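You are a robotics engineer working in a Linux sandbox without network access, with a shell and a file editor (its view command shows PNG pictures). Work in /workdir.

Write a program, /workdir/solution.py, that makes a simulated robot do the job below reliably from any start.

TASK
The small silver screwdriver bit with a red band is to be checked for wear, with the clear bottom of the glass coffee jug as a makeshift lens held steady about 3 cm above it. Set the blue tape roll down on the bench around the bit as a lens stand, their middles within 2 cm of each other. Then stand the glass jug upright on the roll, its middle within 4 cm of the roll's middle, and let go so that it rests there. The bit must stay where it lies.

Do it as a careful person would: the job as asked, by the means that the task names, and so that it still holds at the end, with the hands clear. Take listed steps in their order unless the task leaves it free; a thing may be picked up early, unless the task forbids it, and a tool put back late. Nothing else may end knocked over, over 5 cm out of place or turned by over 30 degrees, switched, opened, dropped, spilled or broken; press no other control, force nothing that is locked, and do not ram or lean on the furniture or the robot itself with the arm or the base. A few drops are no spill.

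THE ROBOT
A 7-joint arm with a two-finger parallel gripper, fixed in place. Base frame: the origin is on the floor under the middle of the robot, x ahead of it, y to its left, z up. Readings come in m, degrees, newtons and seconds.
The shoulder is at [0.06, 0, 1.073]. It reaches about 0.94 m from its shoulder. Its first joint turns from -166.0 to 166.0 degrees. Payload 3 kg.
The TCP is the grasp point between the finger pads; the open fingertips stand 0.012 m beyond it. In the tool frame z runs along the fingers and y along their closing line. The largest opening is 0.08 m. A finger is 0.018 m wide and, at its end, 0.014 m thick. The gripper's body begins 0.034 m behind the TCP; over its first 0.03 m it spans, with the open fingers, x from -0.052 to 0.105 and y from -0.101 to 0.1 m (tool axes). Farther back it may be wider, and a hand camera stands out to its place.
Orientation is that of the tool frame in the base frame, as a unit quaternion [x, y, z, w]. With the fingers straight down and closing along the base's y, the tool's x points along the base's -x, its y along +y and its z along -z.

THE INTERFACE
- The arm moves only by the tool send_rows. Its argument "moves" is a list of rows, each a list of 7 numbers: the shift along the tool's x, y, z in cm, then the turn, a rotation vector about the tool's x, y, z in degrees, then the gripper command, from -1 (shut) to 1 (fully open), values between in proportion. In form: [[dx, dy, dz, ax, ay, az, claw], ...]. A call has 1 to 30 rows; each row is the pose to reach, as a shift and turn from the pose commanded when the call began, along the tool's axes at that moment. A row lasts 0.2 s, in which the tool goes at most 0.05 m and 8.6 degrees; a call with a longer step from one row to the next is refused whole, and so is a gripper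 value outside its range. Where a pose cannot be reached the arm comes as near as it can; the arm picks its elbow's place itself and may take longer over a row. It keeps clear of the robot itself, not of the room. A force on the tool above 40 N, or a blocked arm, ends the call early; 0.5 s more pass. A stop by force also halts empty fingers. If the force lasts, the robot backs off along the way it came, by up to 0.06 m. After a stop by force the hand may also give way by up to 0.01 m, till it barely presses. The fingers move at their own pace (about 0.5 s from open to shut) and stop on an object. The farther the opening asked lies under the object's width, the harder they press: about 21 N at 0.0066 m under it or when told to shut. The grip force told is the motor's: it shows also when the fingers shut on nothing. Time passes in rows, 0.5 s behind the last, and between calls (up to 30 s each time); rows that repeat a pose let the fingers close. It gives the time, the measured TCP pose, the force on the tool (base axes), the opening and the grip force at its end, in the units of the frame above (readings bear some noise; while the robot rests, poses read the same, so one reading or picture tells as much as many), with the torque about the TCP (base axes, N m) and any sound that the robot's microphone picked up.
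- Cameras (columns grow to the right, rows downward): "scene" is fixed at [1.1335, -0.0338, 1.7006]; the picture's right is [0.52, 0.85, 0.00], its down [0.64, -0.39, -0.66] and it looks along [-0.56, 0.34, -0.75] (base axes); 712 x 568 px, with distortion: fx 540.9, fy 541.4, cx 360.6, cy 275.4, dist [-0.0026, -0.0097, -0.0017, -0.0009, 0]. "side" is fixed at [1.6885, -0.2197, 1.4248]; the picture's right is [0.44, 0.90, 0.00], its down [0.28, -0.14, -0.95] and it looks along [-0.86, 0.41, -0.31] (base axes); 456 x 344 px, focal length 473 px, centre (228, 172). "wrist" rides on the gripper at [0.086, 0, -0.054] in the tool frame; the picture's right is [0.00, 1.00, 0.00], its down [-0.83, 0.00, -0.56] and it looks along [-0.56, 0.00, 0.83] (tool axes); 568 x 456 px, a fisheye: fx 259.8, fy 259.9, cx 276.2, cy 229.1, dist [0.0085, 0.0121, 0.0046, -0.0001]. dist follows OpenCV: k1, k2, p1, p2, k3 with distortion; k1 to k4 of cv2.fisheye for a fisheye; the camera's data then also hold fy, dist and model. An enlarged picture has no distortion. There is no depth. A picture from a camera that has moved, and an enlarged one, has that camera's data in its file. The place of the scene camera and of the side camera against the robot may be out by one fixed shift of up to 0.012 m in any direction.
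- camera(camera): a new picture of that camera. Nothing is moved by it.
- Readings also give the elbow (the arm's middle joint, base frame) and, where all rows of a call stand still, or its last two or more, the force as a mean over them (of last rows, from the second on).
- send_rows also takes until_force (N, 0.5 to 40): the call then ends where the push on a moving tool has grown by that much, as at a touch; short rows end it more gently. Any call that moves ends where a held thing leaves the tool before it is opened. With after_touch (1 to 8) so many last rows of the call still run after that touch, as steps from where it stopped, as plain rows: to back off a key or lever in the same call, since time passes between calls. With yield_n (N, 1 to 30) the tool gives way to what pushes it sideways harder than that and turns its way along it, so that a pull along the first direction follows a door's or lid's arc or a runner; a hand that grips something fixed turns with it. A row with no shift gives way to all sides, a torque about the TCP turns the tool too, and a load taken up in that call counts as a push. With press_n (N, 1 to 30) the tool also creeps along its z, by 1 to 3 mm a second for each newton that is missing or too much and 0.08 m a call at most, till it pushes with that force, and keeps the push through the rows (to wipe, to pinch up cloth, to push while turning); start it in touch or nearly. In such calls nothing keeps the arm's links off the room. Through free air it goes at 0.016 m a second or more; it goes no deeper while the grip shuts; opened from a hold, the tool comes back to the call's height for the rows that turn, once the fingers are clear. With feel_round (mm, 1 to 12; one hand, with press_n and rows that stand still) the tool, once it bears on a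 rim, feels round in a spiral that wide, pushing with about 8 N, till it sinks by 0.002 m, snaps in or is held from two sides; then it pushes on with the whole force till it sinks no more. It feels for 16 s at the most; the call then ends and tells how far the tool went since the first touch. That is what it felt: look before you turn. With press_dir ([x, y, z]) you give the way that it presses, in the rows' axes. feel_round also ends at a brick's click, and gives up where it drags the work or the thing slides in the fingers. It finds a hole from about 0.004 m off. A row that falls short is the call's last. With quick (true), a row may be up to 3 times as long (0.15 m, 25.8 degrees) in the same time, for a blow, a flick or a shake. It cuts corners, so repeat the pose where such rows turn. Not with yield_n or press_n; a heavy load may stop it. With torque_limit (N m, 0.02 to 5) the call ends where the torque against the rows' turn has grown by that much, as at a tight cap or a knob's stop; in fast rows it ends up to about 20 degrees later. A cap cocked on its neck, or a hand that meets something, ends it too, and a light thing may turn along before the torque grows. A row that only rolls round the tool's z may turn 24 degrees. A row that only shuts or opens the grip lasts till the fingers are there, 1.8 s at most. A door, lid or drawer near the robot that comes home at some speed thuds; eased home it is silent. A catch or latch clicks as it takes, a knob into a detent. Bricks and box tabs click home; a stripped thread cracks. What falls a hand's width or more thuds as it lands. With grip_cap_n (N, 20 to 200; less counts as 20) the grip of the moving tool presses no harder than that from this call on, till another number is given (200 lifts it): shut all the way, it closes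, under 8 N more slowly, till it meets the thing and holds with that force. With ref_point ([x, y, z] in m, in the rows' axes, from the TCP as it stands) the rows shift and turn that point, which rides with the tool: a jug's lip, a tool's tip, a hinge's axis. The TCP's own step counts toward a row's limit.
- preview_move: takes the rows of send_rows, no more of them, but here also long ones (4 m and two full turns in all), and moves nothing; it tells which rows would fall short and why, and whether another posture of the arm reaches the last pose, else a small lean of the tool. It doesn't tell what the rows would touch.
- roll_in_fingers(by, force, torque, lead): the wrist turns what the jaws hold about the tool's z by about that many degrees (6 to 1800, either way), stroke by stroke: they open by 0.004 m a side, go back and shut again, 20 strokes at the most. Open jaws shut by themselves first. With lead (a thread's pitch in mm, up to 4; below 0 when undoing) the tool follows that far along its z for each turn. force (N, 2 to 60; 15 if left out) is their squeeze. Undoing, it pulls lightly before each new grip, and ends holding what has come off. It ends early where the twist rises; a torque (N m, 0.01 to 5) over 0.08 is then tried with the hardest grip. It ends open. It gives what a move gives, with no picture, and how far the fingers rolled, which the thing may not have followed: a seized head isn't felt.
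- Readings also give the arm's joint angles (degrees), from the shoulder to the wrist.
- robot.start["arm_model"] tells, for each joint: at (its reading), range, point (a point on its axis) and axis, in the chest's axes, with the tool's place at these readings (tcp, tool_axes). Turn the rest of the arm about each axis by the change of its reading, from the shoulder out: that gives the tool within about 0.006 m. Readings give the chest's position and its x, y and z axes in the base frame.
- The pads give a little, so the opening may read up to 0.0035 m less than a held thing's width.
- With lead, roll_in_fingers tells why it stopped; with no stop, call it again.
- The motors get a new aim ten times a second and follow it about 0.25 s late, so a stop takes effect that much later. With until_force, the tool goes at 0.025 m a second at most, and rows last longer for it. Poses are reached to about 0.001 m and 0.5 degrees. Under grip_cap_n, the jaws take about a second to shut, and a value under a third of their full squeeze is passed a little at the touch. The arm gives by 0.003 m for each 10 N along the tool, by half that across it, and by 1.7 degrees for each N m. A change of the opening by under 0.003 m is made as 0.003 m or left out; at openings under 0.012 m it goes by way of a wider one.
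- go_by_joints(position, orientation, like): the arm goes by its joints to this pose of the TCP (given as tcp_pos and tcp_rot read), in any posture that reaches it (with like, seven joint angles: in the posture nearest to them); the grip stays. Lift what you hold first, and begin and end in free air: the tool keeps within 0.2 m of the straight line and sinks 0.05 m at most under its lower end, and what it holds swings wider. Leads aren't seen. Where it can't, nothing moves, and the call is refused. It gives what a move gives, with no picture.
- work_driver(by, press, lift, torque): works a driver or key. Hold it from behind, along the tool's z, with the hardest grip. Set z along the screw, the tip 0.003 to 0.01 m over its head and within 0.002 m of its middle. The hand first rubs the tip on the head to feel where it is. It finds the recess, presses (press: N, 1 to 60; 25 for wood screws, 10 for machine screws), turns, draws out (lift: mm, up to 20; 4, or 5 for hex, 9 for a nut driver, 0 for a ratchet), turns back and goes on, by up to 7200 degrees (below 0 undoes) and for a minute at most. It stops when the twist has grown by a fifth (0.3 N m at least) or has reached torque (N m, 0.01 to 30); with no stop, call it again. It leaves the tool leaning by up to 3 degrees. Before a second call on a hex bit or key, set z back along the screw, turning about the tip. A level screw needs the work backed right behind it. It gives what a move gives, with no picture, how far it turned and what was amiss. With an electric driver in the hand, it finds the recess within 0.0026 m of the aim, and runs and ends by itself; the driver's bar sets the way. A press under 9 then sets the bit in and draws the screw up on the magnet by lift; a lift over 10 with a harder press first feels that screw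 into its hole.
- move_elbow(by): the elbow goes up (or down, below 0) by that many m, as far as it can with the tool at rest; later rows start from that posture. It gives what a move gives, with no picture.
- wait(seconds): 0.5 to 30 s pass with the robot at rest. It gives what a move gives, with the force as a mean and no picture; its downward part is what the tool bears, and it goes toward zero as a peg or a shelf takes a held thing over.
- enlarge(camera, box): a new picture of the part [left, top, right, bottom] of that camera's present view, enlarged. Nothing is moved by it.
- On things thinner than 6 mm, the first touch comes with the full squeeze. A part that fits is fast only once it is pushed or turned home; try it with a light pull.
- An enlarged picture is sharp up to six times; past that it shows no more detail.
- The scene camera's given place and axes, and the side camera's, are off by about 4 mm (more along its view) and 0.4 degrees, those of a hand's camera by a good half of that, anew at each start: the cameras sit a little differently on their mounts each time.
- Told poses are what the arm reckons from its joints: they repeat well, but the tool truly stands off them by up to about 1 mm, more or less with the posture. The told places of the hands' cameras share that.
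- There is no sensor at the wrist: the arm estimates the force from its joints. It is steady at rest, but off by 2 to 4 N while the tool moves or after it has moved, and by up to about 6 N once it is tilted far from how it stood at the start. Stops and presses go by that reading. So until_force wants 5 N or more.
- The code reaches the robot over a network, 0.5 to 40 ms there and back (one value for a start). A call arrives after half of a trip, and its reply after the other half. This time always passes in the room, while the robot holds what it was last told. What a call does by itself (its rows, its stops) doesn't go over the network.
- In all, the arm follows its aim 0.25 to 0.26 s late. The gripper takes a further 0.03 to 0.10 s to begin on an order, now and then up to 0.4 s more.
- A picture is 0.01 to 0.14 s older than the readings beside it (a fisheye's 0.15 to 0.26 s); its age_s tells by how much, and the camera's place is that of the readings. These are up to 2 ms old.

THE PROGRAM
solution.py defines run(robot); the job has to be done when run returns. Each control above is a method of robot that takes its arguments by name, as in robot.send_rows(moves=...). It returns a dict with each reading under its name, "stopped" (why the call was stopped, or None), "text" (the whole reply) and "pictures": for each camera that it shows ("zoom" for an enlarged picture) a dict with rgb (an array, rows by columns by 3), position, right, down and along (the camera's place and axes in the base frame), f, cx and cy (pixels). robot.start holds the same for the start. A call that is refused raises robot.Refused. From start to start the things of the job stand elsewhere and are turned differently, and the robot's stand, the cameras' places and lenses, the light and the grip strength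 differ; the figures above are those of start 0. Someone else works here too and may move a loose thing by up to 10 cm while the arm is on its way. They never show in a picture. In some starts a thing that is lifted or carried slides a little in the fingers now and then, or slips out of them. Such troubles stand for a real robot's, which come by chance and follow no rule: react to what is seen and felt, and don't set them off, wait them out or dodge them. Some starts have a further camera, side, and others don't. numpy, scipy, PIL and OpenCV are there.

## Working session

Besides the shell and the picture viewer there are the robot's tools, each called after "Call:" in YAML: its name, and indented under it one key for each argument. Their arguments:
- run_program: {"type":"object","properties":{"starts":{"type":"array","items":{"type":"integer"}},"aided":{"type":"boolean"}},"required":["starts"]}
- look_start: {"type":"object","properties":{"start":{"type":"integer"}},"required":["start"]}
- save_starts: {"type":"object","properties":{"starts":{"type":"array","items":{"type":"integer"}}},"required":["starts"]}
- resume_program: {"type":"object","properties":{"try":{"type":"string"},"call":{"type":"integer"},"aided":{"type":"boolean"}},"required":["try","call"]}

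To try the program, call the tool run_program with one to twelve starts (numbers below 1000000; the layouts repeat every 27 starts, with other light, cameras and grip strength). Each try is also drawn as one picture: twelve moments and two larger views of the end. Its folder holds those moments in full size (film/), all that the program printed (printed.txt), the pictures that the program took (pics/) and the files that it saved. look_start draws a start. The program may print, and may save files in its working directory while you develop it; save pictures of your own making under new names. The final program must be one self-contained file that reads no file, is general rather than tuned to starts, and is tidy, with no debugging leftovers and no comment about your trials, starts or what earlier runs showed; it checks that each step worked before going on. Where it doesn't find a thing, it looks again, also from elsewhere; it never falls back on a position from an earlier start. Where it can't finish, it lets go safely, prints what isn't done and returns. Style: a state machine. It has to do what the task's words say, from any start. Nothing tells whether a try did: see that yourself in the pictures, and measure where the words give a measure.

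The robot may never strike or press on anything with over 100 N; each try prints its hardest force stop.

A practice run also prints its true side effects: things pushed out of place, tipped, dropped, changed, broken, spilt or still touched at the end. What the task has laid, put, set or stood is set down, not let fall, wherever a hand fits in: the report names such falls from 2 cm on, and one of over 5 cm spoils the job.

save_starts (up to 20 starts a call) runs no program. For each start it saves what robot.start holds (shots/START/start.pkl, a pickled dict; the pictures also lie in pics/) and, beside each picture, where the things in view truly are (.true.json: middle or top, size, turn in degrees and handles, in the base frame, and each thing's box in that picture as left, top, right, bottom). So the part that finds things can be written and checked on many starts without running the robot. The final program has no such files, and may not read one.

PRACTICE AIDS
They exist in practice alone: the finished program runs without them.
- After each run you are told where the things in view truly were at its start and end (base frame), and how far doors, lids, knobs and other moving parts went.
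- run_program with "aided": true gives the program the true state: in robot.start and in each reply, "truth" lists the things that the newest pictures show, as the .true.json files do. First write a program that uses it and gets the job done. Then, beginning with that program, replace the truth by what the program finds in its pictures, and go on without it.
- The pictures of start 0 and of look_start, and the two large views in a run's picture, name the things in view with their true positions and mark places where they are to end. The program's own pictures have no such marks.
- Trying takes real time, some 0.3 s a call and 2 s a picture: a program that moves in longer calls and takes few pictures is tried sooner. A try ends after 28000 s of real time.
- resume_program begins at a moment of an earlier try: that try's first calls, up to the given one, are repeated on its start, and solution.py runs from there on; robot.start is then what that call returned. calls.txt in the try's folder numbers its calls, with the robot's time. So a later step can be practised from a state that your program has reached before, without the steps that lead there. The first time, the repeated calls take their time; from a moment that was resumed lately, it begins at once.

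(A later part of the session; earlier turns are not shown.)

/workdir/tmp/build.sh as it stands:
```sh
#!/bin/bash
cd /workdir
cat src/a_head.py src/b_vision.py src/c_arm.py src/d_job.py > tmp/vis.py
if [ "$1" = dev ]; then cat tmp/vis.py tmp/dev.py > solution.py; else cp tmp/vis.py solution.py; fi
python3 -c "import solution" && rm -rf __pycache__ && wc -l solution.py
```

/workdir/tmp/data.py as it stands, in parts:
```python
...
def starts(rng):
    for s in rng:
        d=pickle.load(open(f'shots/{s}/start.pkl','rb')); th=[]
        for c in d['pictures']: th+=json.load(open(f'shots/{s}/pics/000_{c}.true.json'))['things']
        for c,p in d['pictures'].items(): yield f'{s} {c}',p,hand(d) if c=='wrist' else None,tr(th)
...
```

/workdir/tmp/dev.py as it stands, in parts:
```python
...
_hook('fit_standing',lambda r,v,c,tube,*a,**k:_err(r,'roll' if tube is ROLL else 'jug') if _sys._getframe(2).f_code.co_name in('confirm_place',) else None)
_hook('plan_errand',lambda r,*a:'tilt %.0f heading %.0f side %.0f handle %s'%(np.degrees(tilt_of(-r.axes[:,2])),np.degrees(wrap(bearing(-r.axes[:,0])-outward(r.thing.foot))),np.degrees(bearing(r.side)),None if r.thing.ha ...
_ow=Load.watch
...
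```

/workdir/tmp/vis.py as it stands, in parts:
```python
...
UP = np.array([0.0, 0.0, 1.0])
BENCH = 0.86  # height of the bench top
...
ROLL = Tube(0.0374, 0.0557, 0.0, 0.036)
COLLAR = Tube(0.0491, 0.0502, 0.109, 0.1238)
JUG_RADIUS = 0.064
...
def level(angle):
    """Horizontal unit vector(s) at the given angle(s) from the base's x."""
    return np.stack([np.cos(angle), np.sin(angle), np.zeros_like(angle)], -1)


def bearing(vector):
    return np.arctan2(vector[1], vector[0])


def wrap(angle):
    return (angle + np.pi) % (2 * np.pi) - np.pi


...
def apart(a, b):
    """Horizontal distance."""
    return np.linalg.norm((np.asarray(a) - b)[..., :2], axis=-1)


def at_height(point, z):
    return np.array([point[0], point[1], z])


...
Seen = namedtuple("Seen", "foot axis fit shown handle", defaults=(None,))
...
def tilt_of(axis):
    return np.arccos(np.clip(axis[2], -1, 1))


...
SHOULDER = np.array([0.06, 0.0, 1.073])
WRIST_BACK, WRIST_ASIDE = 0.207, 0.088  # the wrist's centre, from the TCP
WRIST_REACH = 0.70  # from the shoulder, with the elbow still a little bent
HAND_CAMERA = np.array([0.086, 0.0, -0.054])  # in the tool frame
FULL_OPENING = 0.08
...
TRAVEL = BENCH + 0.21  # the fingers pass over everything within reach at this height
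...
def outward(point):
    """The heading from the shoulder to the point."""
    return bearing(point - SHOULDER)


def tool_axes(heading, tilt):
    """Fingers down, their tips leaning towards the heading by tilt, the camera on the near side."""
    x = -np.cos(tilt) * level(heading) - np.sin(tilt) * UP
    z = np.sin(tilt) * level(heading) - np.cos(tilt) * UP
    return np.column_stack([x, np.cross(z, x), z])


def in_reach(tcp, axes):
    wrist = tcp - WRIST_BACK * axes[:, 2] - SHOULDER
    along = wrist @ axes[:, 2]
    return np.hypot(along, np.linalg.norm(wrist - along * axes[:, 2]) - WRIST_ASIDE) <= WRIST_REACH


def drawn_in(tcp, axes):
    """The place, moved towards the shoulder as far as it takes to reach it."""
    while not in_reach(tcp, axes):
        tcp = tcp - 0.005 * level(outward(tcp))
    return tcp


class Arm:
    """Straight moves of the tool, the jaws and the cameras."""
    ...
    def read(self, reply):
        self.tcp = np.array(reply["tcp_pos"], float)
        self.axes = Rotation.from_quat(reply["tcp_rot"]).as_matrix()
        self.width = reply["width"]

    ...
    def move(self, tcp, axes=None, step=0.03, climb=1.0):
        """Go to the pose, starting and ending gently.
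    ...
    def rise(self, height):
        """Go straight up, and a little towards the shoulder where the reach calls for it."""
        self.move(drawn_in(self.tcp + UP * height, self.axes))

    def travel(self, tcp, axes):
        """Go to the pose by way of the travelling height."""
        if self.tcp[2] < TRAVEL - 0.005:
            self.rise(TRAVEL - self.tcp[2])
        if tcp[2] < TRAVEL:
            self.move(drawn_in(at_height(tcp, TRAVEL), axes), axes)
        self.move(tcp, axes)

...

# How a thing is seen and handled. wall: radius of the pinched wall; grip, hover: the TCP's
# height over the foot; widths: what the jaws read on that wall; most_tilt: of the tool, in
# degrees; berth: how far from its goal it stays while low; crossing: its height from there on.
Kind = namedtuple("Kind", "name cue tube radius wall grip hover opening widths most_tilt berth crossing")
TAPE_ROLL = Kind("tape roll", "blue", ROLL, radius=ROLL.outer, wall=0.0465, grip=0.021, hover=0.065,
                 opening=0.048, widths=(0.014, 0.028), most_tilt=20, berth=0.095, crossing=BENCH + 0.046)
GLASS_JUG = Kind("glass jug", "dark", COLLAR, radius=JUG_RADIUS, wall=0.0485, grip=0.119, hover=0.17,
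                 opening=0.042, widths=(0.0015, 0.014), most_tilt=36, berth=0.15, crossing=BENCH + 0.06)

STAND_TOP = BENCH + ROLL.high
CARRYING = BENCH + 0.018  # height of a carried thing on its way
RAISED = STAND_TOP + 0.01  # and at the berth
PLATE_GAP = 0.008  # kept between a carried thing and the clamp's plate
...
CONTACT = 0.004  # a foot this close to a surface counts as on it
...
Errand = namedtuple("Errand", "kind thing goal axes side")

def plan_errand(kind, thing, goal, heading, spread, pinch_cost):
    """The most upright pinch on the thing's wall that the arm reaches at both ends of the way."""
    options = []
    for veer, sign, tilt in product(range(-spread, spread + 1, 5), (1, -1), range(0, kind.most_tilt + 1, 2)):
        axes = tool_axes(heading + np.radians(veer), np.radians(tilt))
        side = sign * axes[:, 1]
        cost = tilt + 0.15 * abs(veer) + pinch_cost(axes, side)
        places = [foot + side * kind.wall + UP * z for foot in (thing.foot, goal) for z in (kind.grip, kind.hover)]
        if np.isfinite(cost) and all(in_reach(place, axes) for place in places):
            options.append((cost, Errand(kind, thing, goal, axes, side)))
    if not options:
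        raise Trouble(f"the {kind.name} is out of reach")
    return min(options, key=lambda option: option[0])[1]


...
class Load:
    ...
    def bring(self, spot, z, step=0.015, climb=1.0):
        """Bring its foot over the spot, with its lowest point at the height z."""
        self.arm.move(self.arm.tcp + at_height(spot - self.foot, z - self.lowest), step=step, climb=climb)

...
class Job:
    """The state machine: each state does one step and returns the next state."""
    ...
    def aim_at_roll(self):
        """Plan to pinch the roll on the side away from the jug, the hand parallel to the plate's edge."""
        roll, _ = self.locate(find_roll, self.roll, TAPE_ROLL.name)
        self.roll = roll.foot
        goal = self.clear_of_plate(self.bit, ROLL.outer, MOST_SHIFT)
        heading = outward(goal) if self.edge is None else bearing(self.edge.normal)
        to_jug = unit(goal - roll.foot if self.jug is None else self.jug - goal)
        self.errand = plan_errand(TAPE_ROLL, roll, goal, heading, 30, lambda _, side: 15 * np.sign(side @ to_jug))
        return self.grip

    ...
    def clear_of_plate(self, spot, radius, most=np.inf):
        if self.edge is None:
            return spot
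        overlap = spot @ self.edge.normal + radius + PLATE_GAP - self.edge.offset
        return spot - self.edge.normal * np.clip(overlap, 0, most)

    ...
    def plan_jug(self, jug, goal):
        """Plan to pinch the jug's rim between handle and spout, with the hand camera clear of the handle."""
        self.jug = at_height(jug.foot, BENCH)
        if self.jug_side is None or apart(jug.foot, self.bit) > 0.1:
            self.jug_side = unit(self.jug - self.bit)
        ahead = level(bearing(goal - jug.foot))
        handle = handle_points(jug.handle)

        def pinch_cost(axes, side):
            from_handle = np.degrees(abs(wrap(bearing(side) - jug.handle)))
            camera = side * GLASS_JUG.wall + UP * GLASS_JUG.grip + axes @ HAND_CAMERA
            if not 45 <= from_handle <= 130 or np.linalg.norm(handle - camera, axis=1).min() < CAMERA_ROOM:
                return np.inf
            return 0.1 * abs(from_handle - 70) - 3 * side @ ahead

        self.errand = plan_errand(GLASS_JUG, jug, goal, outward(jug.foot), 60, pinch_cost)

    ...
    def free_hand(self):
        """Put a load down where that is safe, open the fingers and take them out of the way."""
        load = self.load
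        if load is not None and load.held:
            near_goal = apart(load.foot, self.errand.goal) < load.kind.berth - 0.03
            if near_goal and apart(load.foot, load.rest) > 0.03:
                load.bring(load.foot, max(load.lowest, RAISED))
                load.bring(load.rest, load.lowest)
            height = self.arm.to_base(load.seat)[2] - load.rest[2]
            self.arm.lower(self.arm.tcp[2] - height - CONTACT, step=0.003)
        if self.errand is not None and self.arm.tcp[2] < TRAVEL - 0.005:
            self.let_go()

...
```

View /workdir/tmp/m.png

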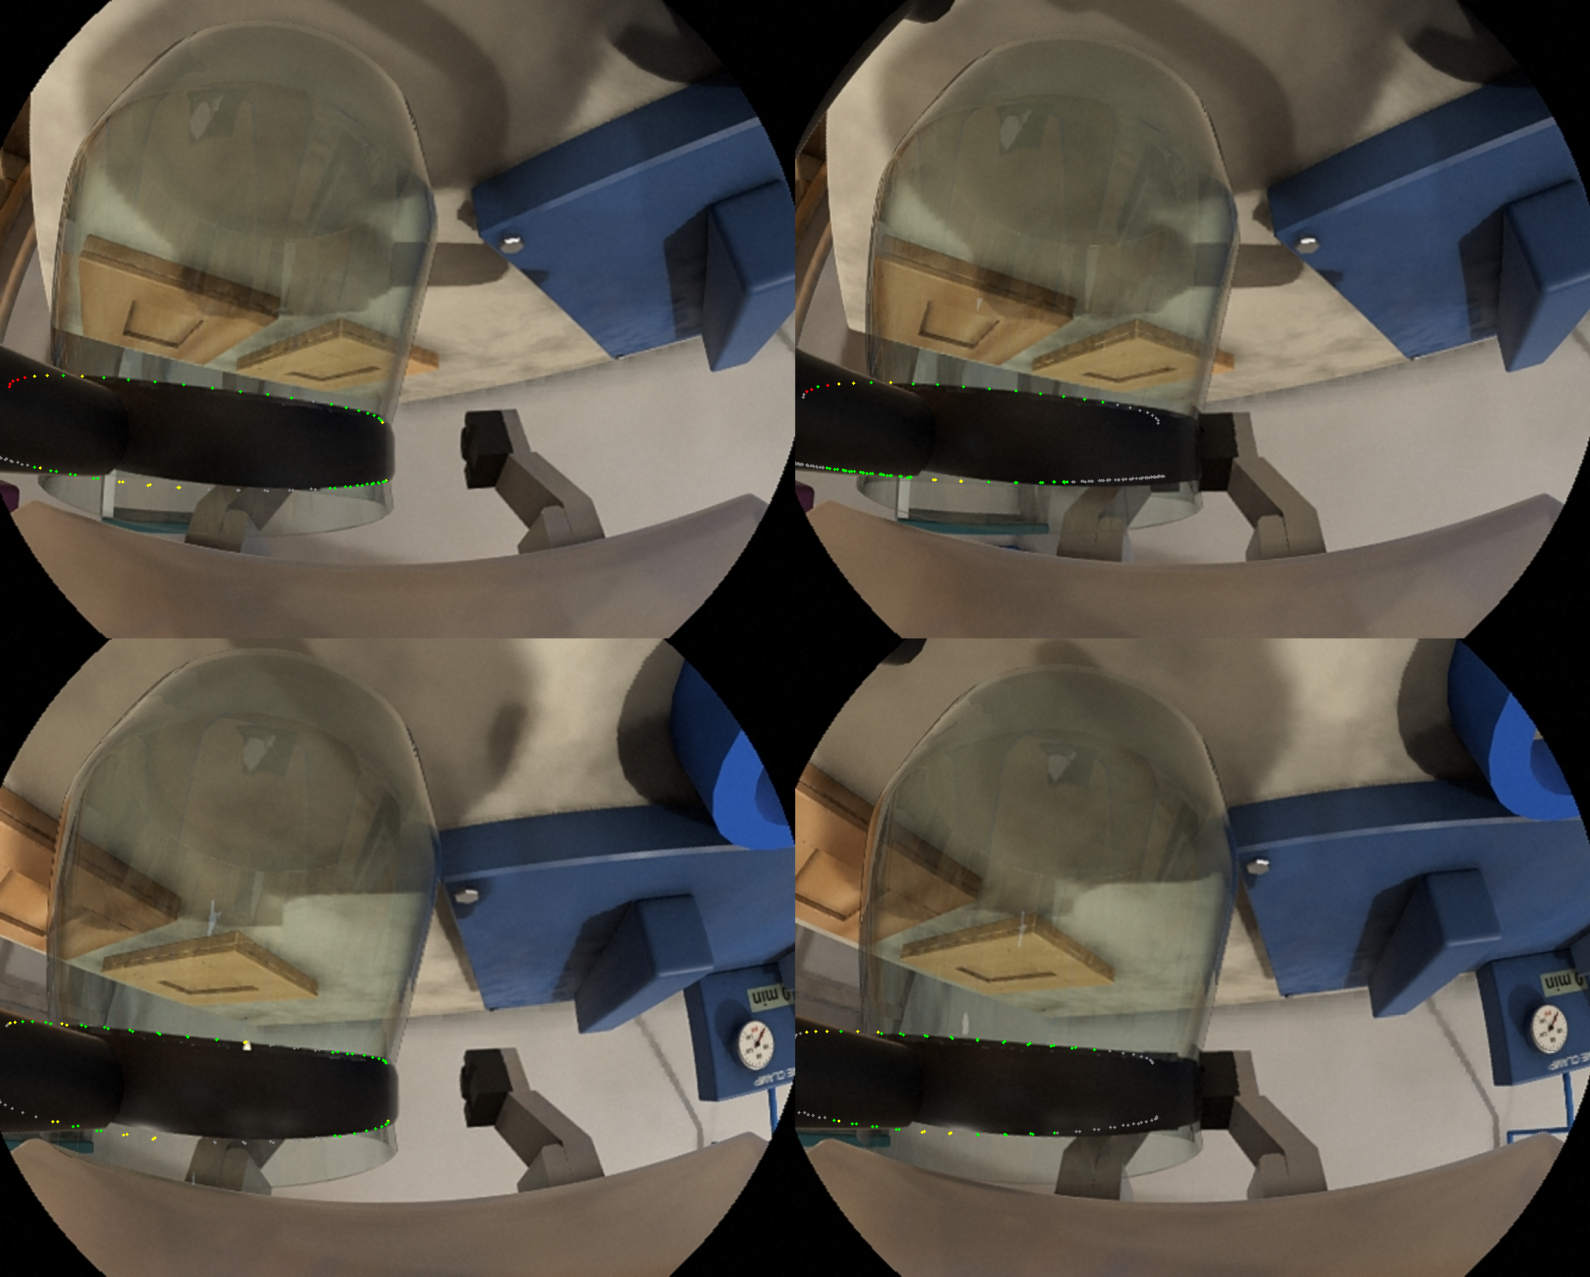

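```bash
cd /workdir && python3 - <<'E'
import pickle
s=pickle.load(open('shots/0/start.pkl','rb'))
m=s['arm_model']
print(type(m), m.keys() if hasattr(m,'keys') else '')
for j in (m['joints'] if 'joints' in m else m): print(j)
print([k for k in s])
E
f(){ grep -v -E 'find_bit|find_roll|inspect_bit|#[0-9]+ pic' $1 | sed -E 's/roll\[[^]]*\]( t[0-9]+)? //; s/bit\[[^]]*\]//; s/: the force on the tool changed[^|]*//' | cut -c1-150; }; f runs/009_start69/full.txt | sed -n '/plan_errand.*handle -\?[0-9]/,$p' | head -56; echo; f runs/009_start46/full.txt | tail -28
```

```text
<class 'dict'> dict_keys(['at', 'range', 'point', 'axis', 'slides', 'tcp', 'tool_axes'])
at
range
point
axis
slides
tcp
tool_axes
['stopped', 'text', 'clock', 'tcp_pos', 'tcp_rot', 'wrist_force', 'ft_torque', 'width', 'finger_force', 'joint angles', 'elbow', 'chest position', 'chest axes', 'pictures', 'arm_model']
      plan_errand tilt 32 heading -20 side -48 handle 0
  #29  41.6 grip/travel/move                 tcp[502 745 211] w41.8 F[-1 -2  0]  | jug[472 783 0]  
  #30  42.5 grip/travel/move                 tcp[505 749 171] w41.8 F[-1 -1  0]  | jug[472 783 0]  
      fit_standing err[-0 2 -0] fit 0.88 sh 1.00 tilt 0.6
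  #32  43.5 grip/move                        tcp[505 748 169] w41.8 F[-2 -1 -1]  | jug[472 783 0]  
  #33  46.0 grip/lower                       tcp[505 749 118] w41.8 F[-1 -1  1]  | jug[472 783 0]  
      fit_standing err[-3 -2 -0] fit 0.85 sh 0.87 tilt 0.7
  #35  47.4 grip/jaws                        tcp[506 747 119] w6.3 F[ 0 -4  3]  | jug[474 783 1] t1  
      fit_loosely err[-1 -3 -2] fit 0.98 sh 0.62 tilt 1.3
  #37  48.7 carry/bring/move                 tcp[506 748 134] w5.7 F[ 0 -3 -3]  | jug[473 783 16] t3  
      fit_loosely err[-0 1 0] fit 1.00 sh 0.61 tilt 2.8
      slide [1 4 3] sag -1.3 lean 2.1 foot err [-0 1 2]
  #39  50.9 carry/bring/move                 tcp[401 726 139] w5.7 F[ 0  2 -4]  | jug[369 763 22] t4  
      fit_loosely err[-2 0 -1] fit 0.91 sh 0.59 tilt 3.6
      slide [-1 3 2] sag -0.6 lean 1.9 foot err [-2 0 1]
  #41  52.4 cross/bring/move                 tcp[404 723 164] w5.7 F[ 0 -2 -3]  | jug[372 761 47] t4  
      fit_loosely err[-0 25 3] fit 0.95 sh 0.63 tilt 8.0
      slide [1 29 6] sag 0.5 lean 6.9 foot err [-0 25 5]
cross: the glass jug has slid in the fingers
  #43  56.8 recover/free_hand/lower          tcp[404 723 118] w5.7 F[-2  1 -1] stopped in row 17| jug[372 761 2] t4  
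  #44  58.1 recover/free_hand/let_go/jaws    tcp[404 723 118] w41.8 F[-2  1  1]  | jug[366 763 0]  
  #45  59.0 cover/free_hand/let_go/rise/move tcp[404 723 169] w41.8 F[1 0 1]  | jug[366 763 0]  
  #46  60.4 te/look_down_on/travel/rise/move tcp[404 722 211] w79.8 F[ 1 -1 -1]  | jug[366 763 0]  
  #47  62.7 /locate/look_down_on/travel/move tcp[217 741 209] w79.8 F[ 0 -2  2]  | jug[366 763 0]  
  #49  64.6 /locate/look_down_on/travel/move tcp[354 739 210] w79.8 F[ 0 -1  0]  | jug[366 763 0]  
      find_jug err[-0 1 -0] fit 0.85 sh 1.00 tilt 0.2 herr -1
      plan_errand tilt 8 heading -50 side -72 handle 356
  #51  67.7 grip/travel/move                 tcp[376 710 210] w41.8 F[ 0 -1  2]  | jug[366 763 0]  
  #52  68.6 grip/travel/move                 tcp[381 718 170] w41.8 F[ 0 -2  1]  | jug[414 740 0]  
      fit_standing err[-44 24 -0] fit 0.83 sh 0.94 tilt 0.7
  #54  69.6 grip/move                        tcp[385 717 170] w41.8 F[-1 -1  0]  | jug[428 732 0]  
  #55  71.7 grip/lower                       tcp[385 717 144] w41.8 F[0 0 0] stopped in row 8| jug[428 732 0]  
  #56  72.8 grip/lower                       tcp[385 717 144] w41.8 F[ 1 -1  0] stopped in row 3| jug[428 732 0]  
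  #57  73.7 grip/rise/move                   tcp[385 717 146] w41.8 F[1 0 0]  | jug[428 732 0]  
grip: the fingers met something at the glass jug
  #58  74.8 recover/free_hand/let_go/jaws    tcp[385 717 146] w41.8 F[1 0 0]  | jug[428 732 0]  
  #59  75.7 cover/free_hand/let_go/rise/move tcp[384 712 197] w41.8 F[ 1 -1  0]  | jug[428 732 0]  
  #60  76.7 te/look_down_on/travel/rise/move tcp[382 708 210] w79.8 F[ 0 -2  0]  | jug[428 732 0]  
  #61  79.6 /locate/look_down_on/travel/move tcp[217 739 211] w79.8 F[ 0 -1  2]  | jug[428 732 0]  
  #63  81.3 /locate/look_down_on/travel/move tcp[354 735 210] w79.8 F[ 1 -1  0]  | jug[428 732 0]  
      find_jug err[1 0 -0] fit 0.72 sh 1.00 tilt 0.3 herr 0
      plan_errand tilt 6 heading -45 side -72 handle 356
  #65  84.5 grip/travel/move                 tcp[437 673 211] w41.8 F[-1 -1 -1]  | jug[428 732 0]  
  #66  85.4 grip/travel/move                 tcp[443 686 170] w41.8 F[ 0 -2  0]  | jug[428 732 0]  
      fit_standing err[0 4 -0] fit 0.81 sh 0.94 tilt 0.3
  #68  86.4 grip/move                        tcp[443 689 169] w41.8 F[ 0 -2  0]  | jug[428 732 0]  
  #69  89.1 grip/lower                       tcp[443 689 119] w41.8 F[-1 -2  3]  | jug[428 732 0]  
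      fit_standing err[0 2 -0] fit 0.83 sh 0.82 tilt 0.5
  #71  90.7 grip/jaws                        tcp[443 689 119] w4.0 F[-2 -2  2]  | jug[430 736 2] t2  
      fit_loosely err[0 6 -3] fit 0.95 sh 0.64 tilt 2.8
  #73  91.9 carry/bring/move                 tcp[442 689 136] w4.0 F[-2 -2 -2]  | jug[429 736 19] t2  
      fit_loosely err[1 5 -3] fit 0.97 sh 0.64 tilt 2.4
      slide [-0 -0 -0] sag 0.3 lean 0.2 foot err [1 5 -2]
  #75  93.6 carry/bring/move                 tcp[382 690 138] w4.0 F[ 0 -3 -2]  | jug[369 736 21] t2  
      fit_loosely err[0 6 -3] fit 0.95 sh 0.63 tilt 2.4
      slide [-0 -0 -1] sag 0.4 lean 0.2 foot err [0 6 -2]

      find_jug err[5 -0 -0] fit 0.97 sh 1.00 tilt 1.0 herr -1
      plan_errand tilt 32 heading 25 side 126 handle 228
  #42  56.7 grip/travel/move                 tcp[898 201 211] w41.8 F[-2  1  0]  | jug[931 164 0]  
  #43  57.6 grip/travel/move                 tcp[906 203 170] w41.8 F[-1  0  1]  | jug[931 164 0]  
      fit_standing err[3 1 -0] fit 0.94 sh 1.00 tilt 0.7
  #45  58.6 grip/move                        tcp[906 205 169] w41.8 F[-1  0  0]  | jug[931 164 0]  
  #46  61.3 grip/lower                       tcp[906 205 119] w41.8 F[-1  2  0]  | jug[931 164 0]  
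      fit_standing err[-1 -2 -0] fit 0.79 sh 0.78 tilt 1.8
  #48  62.7 grip/jaws                        tcp[906 205 119] w5.2 F[-1  0  1]  | jug[938 167 4] t5  
      fit_loosely err[7 -8 4] fit 0.61 sh 0.46 tilt 7.5
  #50  63.9 carry/bring/move                 tcp[906 204 136] w5.2 F[-1  2 -4]  | jug[938 167 21] t5  
      fit_loosely err[10 -2 4] fit 0.72 sh 0.55 tilt 7.0
      slide [4 6 -1] sag -0.1 lean 1.4 foot err [9 -2 -4]
  #52  66.6 carry/bring/move                 tcp[801 294 140] w5.2 F[-1  0 -3]  | jug[834 256 25] t5  
      fit_loosely err[7 -10 4] fit 0.50 sh 0.43 tilt 7.7
      slide [0 -1 -0] sag 0.5 lean 0.3 foot err [7 -10 -4]
  #54  68.0 cross/bring/move                 tcp[804 300 165] w5.2 F[ 0  1 -4]  | jug[837 263 50] t5  
      fit_loosely err[10 -11 4] fit 0.69 sh 0.51 tilt 8.0
      slide [4 -2 -0] sag 1.1 lean 0.5 foot err [10 -11 -4]
  #56  70.4 cross/bring/move                 tcp[691 409 180] w5.2 F[ 0  1 -4]  | jug[723 371 65] t5  
      fit_loosely err[10 -12 4] fit 0.68 sh 0.44 tilt 7.9
      slide [3 -4 -1] sag 2.0 lean 1.0 foot err [10 -12 -4]
  #58  73.3 set_down/lower_onto/lower        tcp[691 409 155] w5.2 F[-1  1 -2] stopped in row 10| jug[723 371 40] t5  
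  #59  74.7 set_down/let_go/jaws             tcp[691 409 155] w42.2 F[0 0 1]  | jug[725 370 36]  
  #60  75.7 set_down/let_go/rise/move        tcp[690 409 206] w42.2 F[0 1 1]  | jug[725 370 36]  
  #61  77.3 enexpr>/look_down_on/travel/move tcp[733 361 271] w79.9 F[0 2 0]  | jug[725 370 36]  
      find_jug err[4 1 0] fit 0.84 sh 1.00 tilt 0.1 herr 1
Done: the roll surrounds the bit, and the jug stands on the roll.
```

```bash
cd /workdir && python3 - <<'E'
import pickle,numpy as np
s=pickle.load(open('shots/0/start.pkl','rb'))
m=s['arm_model']
for k in m: print(k,np.round(np.array(m[k],float),3).tolist())
E
cat tmp/vis.py > solution.py; cat >> solution.py <<'E'

def run(robot):
    arm=Arm(robot)
    def stretch(tcp,axes):
        wrist = tcp - WRIST_BACK * axes[:, 2] - SHOULDER
        along = wrist @ axes[:, 2]
        return np.hypot(along, np.linalg.norm(wrist - along * axes[:, 2]) - WRIST_ASIDE)
    h=np.radians(8)
    base=SHOULDER+0.72*level(h); base[2]=TRAVEL+0.02
    arm.travel(base,tool_axes(h,0))
    for veer,tilt in [(0,30),(22,36),(90,0),(150,-30),(158,-36),(90,0),(0,0),(-90,0),(-150,-30),(-158,-36),(-90,0),(0,0)]:
        axes=tool_axes(h+np.radians(veer),np.radians(tilt))
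        try:
            arm.move(base,axes)
            if tilt==0: continue
            p=base.copy()
            for target in (0.70,0.706,0.712,0.716):
                while stretch(p,axes)<target: p=p+0.0005*level(h)
                try: arm.move(p,axes); err=''
                except Trouble as t: err=str(t)
                r=robot.wait(seconds=0.5)
                print(veer,tilt,target,'r %.3f'%apart(p,SHOULDER),'err %.1f mm %.1f deg'%(1000*np.linalg.norm(arm.tcp-p),np.degrees(Rotation.from_matrix(arm.axes.T@axes).magnitude())),r['joint angles'],np.round(r['wrist_force']),round(r['clock']),err)
            arm.move(base,axes)
        except Trouble as t: print(veer,tilt,t)
E
```

```text
at [71.67, -4.47, 0.63, 106.62, 0.03, 77.78, 72.29]
range [[-164.0, 164.0], [-99.0, 99.0], [-164.0, 164.0], [6.0, 174.0], [-164.0, 164.0], [-33.0, 179.0], [-209.0, 119.0]]
point [[0.06, 0.0, 0.0], [0.06, 0.0, 0.0], [0.052, -0.023, 0.315], [0.077, 0.055, 0.322], [0.197, 0.429, 0.321], [0.197, 0.429, 0.321], [0.224, 0.513, 0.214]]
axis [[0.0, 0.0, 1.0], [-0.949, 0.314, 0.0], [-0.024, -0.074, 0.997], [-0.953, 0.304, -0.001], [0.298, 0.931, -0.21], [-0.953, 0.304, -0.0], [0.001, 0.001, -1.0]]
slides [0.0, 0.0, 0.0, 0.0, 0.0, 0.0, 0.0]
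tcp [0.224, 0.513, 0.114]
tool_axes [[-1.0, 0.0, -0.001], [0.0, 1.0, 0.001], [0.001, 0.001, -1.0]]
```

Call:
run_program:
  starts: [20]
  aided: true

```text
start 20: the program ran to its end; ended at 101 s after 67 calls; force stops 0; side effects: none; picture: runs/010_start20/film.png
truly, at the start (base frame, m): painter's tape roll middle [0.586, 0.45, 0.878], turned -4.0 degrees; gluing bench top top [0.679, 0.297, 0.86], turned -45.0 degrees; coffee jug middle [0.906, 0.084, 0.926], turned -177.0 degrees; driver bit middle [0.802, 0.251, 0.863], turned 135.0 degrees
truly, at the end (base frame, m): painter's tape roll middle [0.586, 0.45, 0.878], turned -4.0 degrees; gluing bench top top [0.679, 0.297, 0.86], turned -45.0 degrees; coffee jug middle [0.906, 0.084, 0.926], turned -177.0 degrees; driver bit middle [0.802, 0.251, 0.863], turned 135.0 degrees; glued frame middle [1.093, -0.068, 0.869], turned -43.0 degrees
truly, parts that move: gluing bench right drawer slides from 0 (shut) to 360 (open) mm: 0 at the start, 0 to 0 on the way, 0 at the end
75 err 0.3 mm 0.3 deg [18.3, 55.9, -23.7, 42.8, 22.9, 53.9, -6.9] [-0. -4. -1.] 14 
0 30 0.716 r 0.879 err 2.6 mm 0.1 deg [16.5, 59.6, -23.3, 35.5, 22.7, 57.5, -5.6] [-1. -3.  1.] 16 
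22 36 0.7 r 0.872 err 1.6 mm 0.5 deg [13.8, 50.8, -15.2, 51.5, 33.9, 48.7, -38.6] [-0. -1. -1.] 22 
22 36 0.706 r 0.878 err 0.8 mm 0.3 deg [13.4, 52.9, -15.3, 47.8, 33.4, 49.6, -37.2] [ 0. -2. -1.] 24 
22 36 0.712 r 0.884 err 0.9 mm 0.2 deg [12.5, 56.0, -15.2, 42.5, 32.9, 51.5, -35.9] [-0. -3.  0.] 26 
22 36 0.716 r 0.888 err 1.0 mm 0.4 deg [10.6, 61.3, -14.6, 32.5, 32.2, 56.0, -33.9] [ 0. -2.  0.] 28 
150 -30 0.7 r 0.849 err 0.8 mm 0.1 deg [16.1, 47.7, -10.1, 53.6, -10.5, 53.8, -142.8] [ 1. -1. -1.] 39 
150 -30 0.706 r 0.855 err 0.4 mm 0.2 deg [15.6, 50.3, -9.9, 49.1, -10.1, 55.6, -143.2] [ 1. -1. -0.] 41 
150 -30 0.712 r 0.862 err 0.8 mm 0.3 deg [14.8, 53.9, -9.3, 42.6, -9.3, 58.7, -144.0] [-0. -1.  0.] 43 
150 -30 0.716 r 0.866 err 1.1 mm 0.5 deg [14.7, 56.1, -9.6, 38.9, -9.4, 60.1, -143.6] [-0. -0. -0.] 45 
158 -36 0.7 r 0.872 err 1.2 mm 0.4 deg [14.5, 49.9, -8.7, 52.7, -10.7, 45.4, -149.8] [-0. -2.  1.] 51 
158 -36 0.706 r 0.878 err 0.9 mm 0.4 deg [14.1, 52.8, -8.4, 47.4, -10.3, 47.7, -150.2] [ 0. -2.  1.] 52 
158 -36 0.712 r 0.884 err 0.8 mm 0.4 deg [13.9, 54.9, -8.4, 44.2, -10.4, 48.2, -150.2] [-1. -3.  1.] 54 
158 -36 0.716 r 0.888 err 0.5 mm 0.5 deg [13.2, 58.4, -7.9, 37.5, -9.8, 51.7, -151.6] [-1. -3.  0.] 57 
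-150 -30 0.7 r 0.849 err 38.9 mm 0.1 deg [46.0, 64.8, -81.6, 68.0, 89.6, 76.8, 118.8] [ 1. -2. -1.] 76 the arm did not arrive (None)
-150 -30 0.706 r 0.855 err 43.5 mm 0.1 deg [45.6, 64.9, -81.5, 67.5, 89.6, 76.8, 119.0] [ 0. -1. -1.] 78 the arm did not arrive (None)
-150 -30 0.712 r 0.862 err 49.0 mm 0.1 deg [45.4, 65.0, -81.4, 67.1, 89.6, 76.8, 119.2] [ 0. -1. -1.] 80 the arm did not arrive (None)
-150 -30 0.716 r 0.866 err 52.3 mm 0.6 deg [45.5, 64.9, -81.2, 67.4, 89.9, 76.4, 118.8] [-0. -1. -1.] 82 the arm did not arrive (None)
-158 -36 0.7 r 0.872 err 83.1 mm 0.5 deg [55.5, 59.7, -80.3, 82.5, 89.8, 65.7, 118.6] [ 1. -2.  0.] 86 the arm did not arrive (None)
-158 -36 0.706 r 0.878 err 88.5 mm 0.2 deg [55.4, 59.8, -80.2, 82.3, 89.8, 65.7, 118.8] [ 1. -2.  0.] 88 the arm did not arrive (None)
-158 -36 0.712 r 0.884 err 92.4 mm 0.2 deg [54.9, 59.9, -80.0, 81.6, 89.8, 65.8, 119.0] [-0. -1.  0.] 90 the arm did not arrive (None)
-158 -36 0.716 r 0.888 err 95.2 mm 0.4 deg [54.8, 60.2, -80.0, 81.4, 89.7, 65.4, 118.9] [-0. -2.  0.] 92 the arm did not arrive (None)
```

```bash
cd /workdir && python3 - <<'E'
p='src/c_arm.py'; s=open(p).read()
s=s.replace('''WRIST_REACH = 0.70  # from the shoulder, with the elbow still a little bent
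''','''WRIST_REACH = 0.71  # from the shoulder, with the elbow still a little bent
WRIST_TURNS = np.radians([-100, 190])  # of the hand against the outward heading, short of the joint's stops
''')
s=s.replace('''    """Fingers down, their tips leaning towards the heading by tilt, the camera on the near side."""''',
'''    """Fingers down, their tips leaning towards the heading by tilt, the camera on the opposite side."""''')
s=s.replace('''def in_reach(tcp, axes):''','''def wrist_turn(tcp, axes):
    """How far the hand is turned from the outward heading, the way round that the wrist allows."""
    return wrap(bearing(-axes[:, 0]) - outward(tcp) - WRIST_TURNS.mean()) + WRIST_TURNS.mean()


def can_take(tcp, axes):
    return WRIST_TURNS[0] <= wrist_turn(tcp, axes) <= WRIST_TURNS[1] and in_reach(tcp, axes)


def in_reach(tcp, axes):''')
# keep definition order readable
a=s.index('def wrist_turn'); b=s.index('def can_take'); c=s.index('def in_reach'); d=s.index('def drawn_in')
s=s[:a]+s[a:b]+s[c:d]+s[b:c]+s[d:]
s=s.replace('''        """Go to the pose by way of the travelling height."""
        if self.tcp[2] < TRAVEL - 0.005:
            self.rise(TRAVEL - self.tcp[2])
''','''        """Go to the pose by way of the travelling height, making a wide turn of the hand in two halves."""
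        if self.tcp[2] < TRAVEL - 0.005:
            self.rise(TRAVEL - self.tcp[2])
        turns = [wrist_turn(self.tcp, self.axes), wrist_turn(tcp, axes)]
        if np.ptp(turns) > np.radians(110):
            midway = at_height((self.tcp + tcp) / 2, max(self.tcp[2], tcp[2]))
            upright = tool_axes(outward(midway) + np.mean(turns), 0)
            self.move(drawn_in(midway - 0.02 * level(outward(midway)), upright), upright)
''')
open(p,'w').write(s)

p='src/d_job.py'; s=open(p).read()
a=s.index('# How a thing is seen'); b=s.index('STAND_TOP = ')
s=s[:a]+'''# How a thing is seen and handled. wall: radius of the pinched wall; grip, hover: the TCP's
# height over the foot; widths: what the jaws read on that wall; veers, tilts: what the hand may
# take, in degrees; berth: how far from its goal it stays while low; crossing: its height from there on.
Kind = namedtuple("Kind", "name cue tube radius wall grip hover opening widths veers tilts berth crossing")
TAPE_ROLL = Kind("tape roll", "blue", ROLL, radius=ROLL.outer, wall=0.0465, grip=0.021, hover=0.065,
                 opening=0.048, widths=(0.014, 0.028), veers=range(-30, 31, 5), tilts=range(0, 21, 2),
                 berth=0.095, crossing=BENCH + 0.046)
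GLASS_JUG = Kind("glass jug", "dark", COLLAR, radius=JUG_RADIUS, wall=0.0485, grip=0.119, hover=0.17,
                 opening=0.042, widths=(0.0015, 0.014), veers=range(-60, 191, 5), tilts=range(-36, 21, 2),
                 berth=0.15, crossing=BENCH + 0.06)

'''+s[b:]
a=s.index('def plan_errand'); b=s.index('    if not options:')
s=s[:a]+'''def plan_errand(kind, thing, goal, heading, pinch_cost):
    """The most upright pinch on the thing's wall that the arm can take at both ends of the way.

    A tilt that lowers the hand camera costs more than one that raises it.
    """
    options = []
    for veer, tilt in product(np.radians(kind.veers), kind.tilts):
        axes = tool_axes(heading + veer, np.radians(tilt))
        for side in (axes[:, 1], -axes[:, 1]):
            cost = max(1.4 * tilt, -tilt) + 8 * abs(np.sin(veer)) + abs(veer) + pinch_cost(axes, side)
            places = (foot + side * kind.wall + UP * z for foot in (thing.foot, goal) for z in (kind.hover, kind.grip))
            if np.isfinite(cost) and all(can_take(place, axes) for place in places):
                options.append((cost, Errand(kind, thing, goal, axes, side)))
'''+s[b:]
s=s.replace('goal, heading, 30, lambda _, side','goal, heading, lambda _, side')
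s=s.replace('outward(jug.foot), 60, pinch_cost)','outward(jug.foot), pinch_cost)')
a=s.index('            near_goal = apart'); b=s.index('            height = self.arm.to_base')
s=s[:a]+'''            beside_plate = self.clear_of_plate(load.foot, load.kind.radius)
            if apart(load.foot, self.errand.goal) > load.kind.berth - 0.03:
                load.bring(beside_plate, max(load.lowest, BENCH + CONTACT))
            elif apart(load.foot, load.rest) > 0.03:
                load.bring(load.foot, max(load.lowest, RAISED))
                load.bring(load.rest, load.lowest)
'''+s[b:]
s=s.replace('''            beside_plate = self.clear_of_plate(load.foot, load.kind.radius)
''','').replace('load.bring(beside_plate, max','load.bring(self.clear_of_plate(load.foot, load.kind.radius), max')
open(p,'w').write(s)
E
tmp/build.sh dev; cat > tmp/t9.py <<'E'
import sys; sys.path.insert(0,'tmp')
import vis
from vis import *; from data import *
import time
seen={}
for name,p,h,t in starts(range(27)): seen[name.split()[0]]=t
j=Job.__new__(Job)
def plan(t,jug,yaw):
    j.bit=at_height(t['bit'],BENCH); j.jug_side=None
    try:
        j.plan_jug(Seen(at_height(jug,BENCH),UP,1,1,yaw),at_height(t['bit'],STAND_TOP)); e=j.errand
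        return 't%3.0f v%4.0f s%4.0f h%4.0f'%(-np.degrees(np.arcsin(e.axes[2,0])),np.degrees(wrist_turn(jug,e.axes)),np.degrees(wrap(bearing(e.side)-outward(jug))),np.degrees(wrap(bearing(e.side)-yaw)))
    except Trouble: return 'X'*22
for k,t in seen.items():
    t0=time.time()
    out=[]
    for d in (0,0.04,0.08):
        jug=t['jug']+d*level(np.radians(-45))
        out.append('%.3f '%apart(jug,SHOULDER)+plan(t,jug,t['yaw']))
    print('%2s'%k,'yaw %4.0f'%np.degrees(t['yaw']),' | '.join(out),'%.2f'%((time.time()-t0)/3))
t=seen['20']
for yaw in range(0,360,20):
    print(yaw,[plan(t,SHOULDER+r*level(np.radians(8)),np.radians(yaw+8)) for r in (0.85,0.88,0.90)])
E
python3 tmp/t9.py
```

```text
993 solution.py
 0 yaw  159 0.868 t-24 v 185 s  95 h -54 | 0.891 t-32 v 185 s  95 h -56 | 0.916 XXXXXXXXXXXXXXXXXXXXXX 0.19
 1 yaw -135 0.819 t  0 v  60 s 150 h -68 | 0.844 t 12 v  35 s 125 h -95 | 0.870 t-24 v 190 s 100 h-122 0.12
 2 yaw -135 0.764 t  0 v   0 s  90 h-122 | 0.786 t  0 v  15 s 105 h-109 | 0.809 t  0 v  40 s 130 h -87 0.15
 3 yaw  -89 0.748 t  0 v  35 s 125 h-127 | 0.766 t  0 v  35 s 125 h-130 | 0.786 t  0 v  40 s 130 h-127 0.21
 4 yaw  -61 0.814 t  0 v -55 s-145 h -68 | 0.834 t -8 v 125 s-145 h -71 | 0.856 t-16 v 130 s-140 h -68 0.20
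 5 yaw -127 0.831 t  6 v  50 s 140 h -76 | 0.850 t 14 v  35 s 125 h -93 | 0.871 t-24 v 190 s 100 h-120 0.19
 6 yaw -142 0.726 t  0 v   0 s  90 h-109 | 0.744 t  0 v   0 s  90 h-111 | 0.764 t  0 v   0 s  90 h-114 0.26
 7 yaw -135 0.777 t  0 v   0 s  90 h-123 | 0.800 t  0 v  30 s 120 h -96 | 0.824 t  0 v  70 s 160 h -58 0.21
 8 yaw -161 0.739 t  0 v   0 s  90 h -90 | 0.758 t  0 v   0 s  90 h -93 | 0.778 t  0 v   5 s  95 h -90 0.18
 9 yaw -135 0.775 t  0 v   0 s  90 h-123 | 0.797 t  0 v  25 s 115 h-100 | 0.821 t  0 v  65 s 155 h -63 0.17
10 yaw  132 0.796 t  0 v 105 s-165 h  67 | 0.823 t  0 v 110 s-160 h  70 | 0.851 t-14 v 130 s-140 h  88 0.24
11 yaw -135 0.783 t  0 v  10 s 100 h-107 | 0.802 t  0 v  30 s 120 h -89 | 0.822 t  0 v  65 s 155 h -57 0.21
12 yaw -158 0.739 t  0 v   0 s  90 h -99 | 0.761 t  0 v   0 s  90 h-101 | 0.784 t  0 v  10 s 100 h -94 0.24
13 yaw   77 0.766 t  0 v  15 s 105 h  46 | 0.785 t  0 v  20 s 110 h  49 | 0.805 t  0 v  35 s 125 h  61 0.20
14 yaw  132 0.768 t  2 v -15 s  75 h -48 | 0.792 t  0 v 105 s-165 h  70 | 0.818 t  0 v 105 s-165 h  67 0.23
15 yaw    0 0.885 t-26 v 145 s-125 h -63 | 0.874 t-22 v 145 s-125 h -65 | 0.865 t-20 v 145 s-125 h -68 0.13
16 yaw -122 0.846 t 12 v  45 s 135 h -89 | 0.867 t-24 v 190 s 100 h-127 | 0.890 t-32 v 190 s 100 h-129 0.12
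17 yaw -135 0.808 t  0 v  40 s 130 h -80 | 0.829 t  6 v  45 s 135 h -77 | 0.851 t 14 v  40 s 130 h -85 0.13
18 yaw  -33 0.724 t  0 v -15 s  75 h 129 | 0.741 t  0 v -15 s  75 h 126 | 0.760 t  0 v -10 s  80 h 128 0.20
19 yaw -134 0.843 t 12 v  30 s 120 h -94 | 0.865 t-22 v 190 s 100 h-116 | 0.889 t-30 v 190 s 100 h-118 0.18
20 yaw -177 0.873 t-26 v 185 s  95 h -82 | 0.899 t-34 v 190 s 100 h -79 | 0.925 XXXXXXXXXXXXXXXXXXXXXX 0.19
21 yaw  129 0.793 t  0 v  90 s-180 h  67 | 0.813 t  0 v  95 s-175 h  70 | 0.835 t -8 v 110 s-160 h  82 0.15
22 yaw   25 0.748 t  0 v   0 s  90 h  79 | 0.770 t  0 v   0 s  90 h  76 | 0.793 t  0 v  20 s 110 h  94 0.15
23 yaw -176 0.753 t  0 v   0 s  90 h -78 | 0.773 t  0 v   0 s  90 h -81 | 0.794 t  0 v  25 s 115 h -58 0.18
24 yaw -167 0.826 t  6 v  40 s 130 h -53 | 0.849 t-18 v 190 s 100 h -85 | 0.874 t-26 v 185 s  95 h -92 0.14
25 yaw  172 0.794 t  0 v  20 s 110 h -52 | 0.818 t  0 v -55 s-145 h  51 | 0.843 t-16 v 190 s 100 h -67 0.17
26 yaw -140 0.807 t  0 v  40 s 130 h -78 | 0.830 t  6 v  50 s 140 h -71 | 0.854 t 16 v  25 s 115 h -98 0.13
0 ['t-20 v 180 s  90 h  90', 't-28 v 185 s  95 h  95', 't-34 v 190 s 100 h 100']
20 ['t-20 v 180 s  90 h  70', 't-28 v 185 s  95 h  75', 't-34 v 190 s 100 h  80']
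40 ['t-18 v 190 s 100 h  60', 't-28 v 185 s  95 h  55', 't-34 v 190 s 100 h  60']
60 ['t 14 v  35 s 125 h  65', 'XXXXXXXXXXXXXXXXXXXXXX', 'XXXXXXXXXXXXXXXXXXXXXX']
80 ['t 14 v  35 s 125 h  45', 't-32 v 120 s-150 h 130', 'XXXXXXXXXXXXXXXXXXXXXX']
100 ['t 14 v  55 s 145 h  45', 't-26 v 135 s-135 h 125', 't-34 v 140 s-130 h 130']
120 ['t-14 v 125 s-145 h  95', 't-24 v 150 s-120 h 120', 't-32 v 145 s-125 h 115']
140 ['t-20 v 180 s  90 h -50', 't-28 v 185 s  95 h -45', 't-36 v 185 s  95 h -45']
160 ['t-20 v 180 s  90 h -70', 't-28 v 185 s  95 h -65', 't-34 v 190 s 100 h -60']
180 ['t-18 v 190 s 100 h -80', 't-28 v 185 s  95 h -85', 't-34 v 190 s 100 h -80']
200 ['t-18 v 190 s 100 h-100', 't-28 v 185 s  95 h-105', 't-34 v 190 s 100 h-100']
220 ['t 14 v  35 s 125 h -95', 't-28 v 185 s  95 h-125', 't-34 v 190 s 100 h-120']
240 ['t 14 v  35 s 125 h-115', 'XXXXXXXXXXXXXXXXXXXXXX', 'XXXXXXXXXXXXXXXXXXXXXX']
260 ['t-14 v 125 s-145 h -45', 't-30 v 125 s-145 h -45', 'XXXXXXXXXXXXXXXXXXXXXX']
280 ['t-14 v 125 s-145 h -65', 't-26 v 135 s-135 h -55', 't-32 v 145 s-125 h -45']
300 ['t-14 v 140 s-130 h -70', 't-24 v 150 s-120 h -60', 't-32 v 145 s-125 h -65']
320 ['t-16 v 160 s-110 h -70', 't-24 v 150 s-120 h -80', 't-32 v 160 s-110 h -70']
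340 ['t-20 v 180 s  90 h 110', 't-28 v 185 s  95 h 115', 't-32 v 160 s-110 h -90']
```

```bash
cd /workdir && sed -i 's/tilts=range(-36, 21, 2)/tilts=range(-36, 37, 2)/' src/d_job.py && python3 - <<'E'
p='/workdir/tmp/dev.py'; s=open(p).read()
s=s.replace("""(np.degrees(tilt_of(-r.axes[:,2])),np.degrees(wrap(bearing(-r.axes[:,0])-outward(r.thing.foot))),""","""(-np.degrees(np.arcsin(r.axes[2,0])),np.degrees(wrist_turn(r.thing.foot,r.axes)),""")
open(p,'w').write(s)
E
tmp/build.sh dev; cat > tmp/f.sh <<'E'
#!/bin/bash
grep -v -E 'find_bit|find_roll|inspect_bit|#[0-9]+ pic' $1/full.txt | sed -E 's/roll\[[^]]*\]( t[0-9]+)? //; s/bit\[[^]]*\]//; s/: the force on the tool changed[^|]*//' | cut -c1-150 | sed -n '/plan_errand.*handle -\?[0-9]/,$p'
E
chmod +x tmp/f.sh
```

```text
993 solution.py
```

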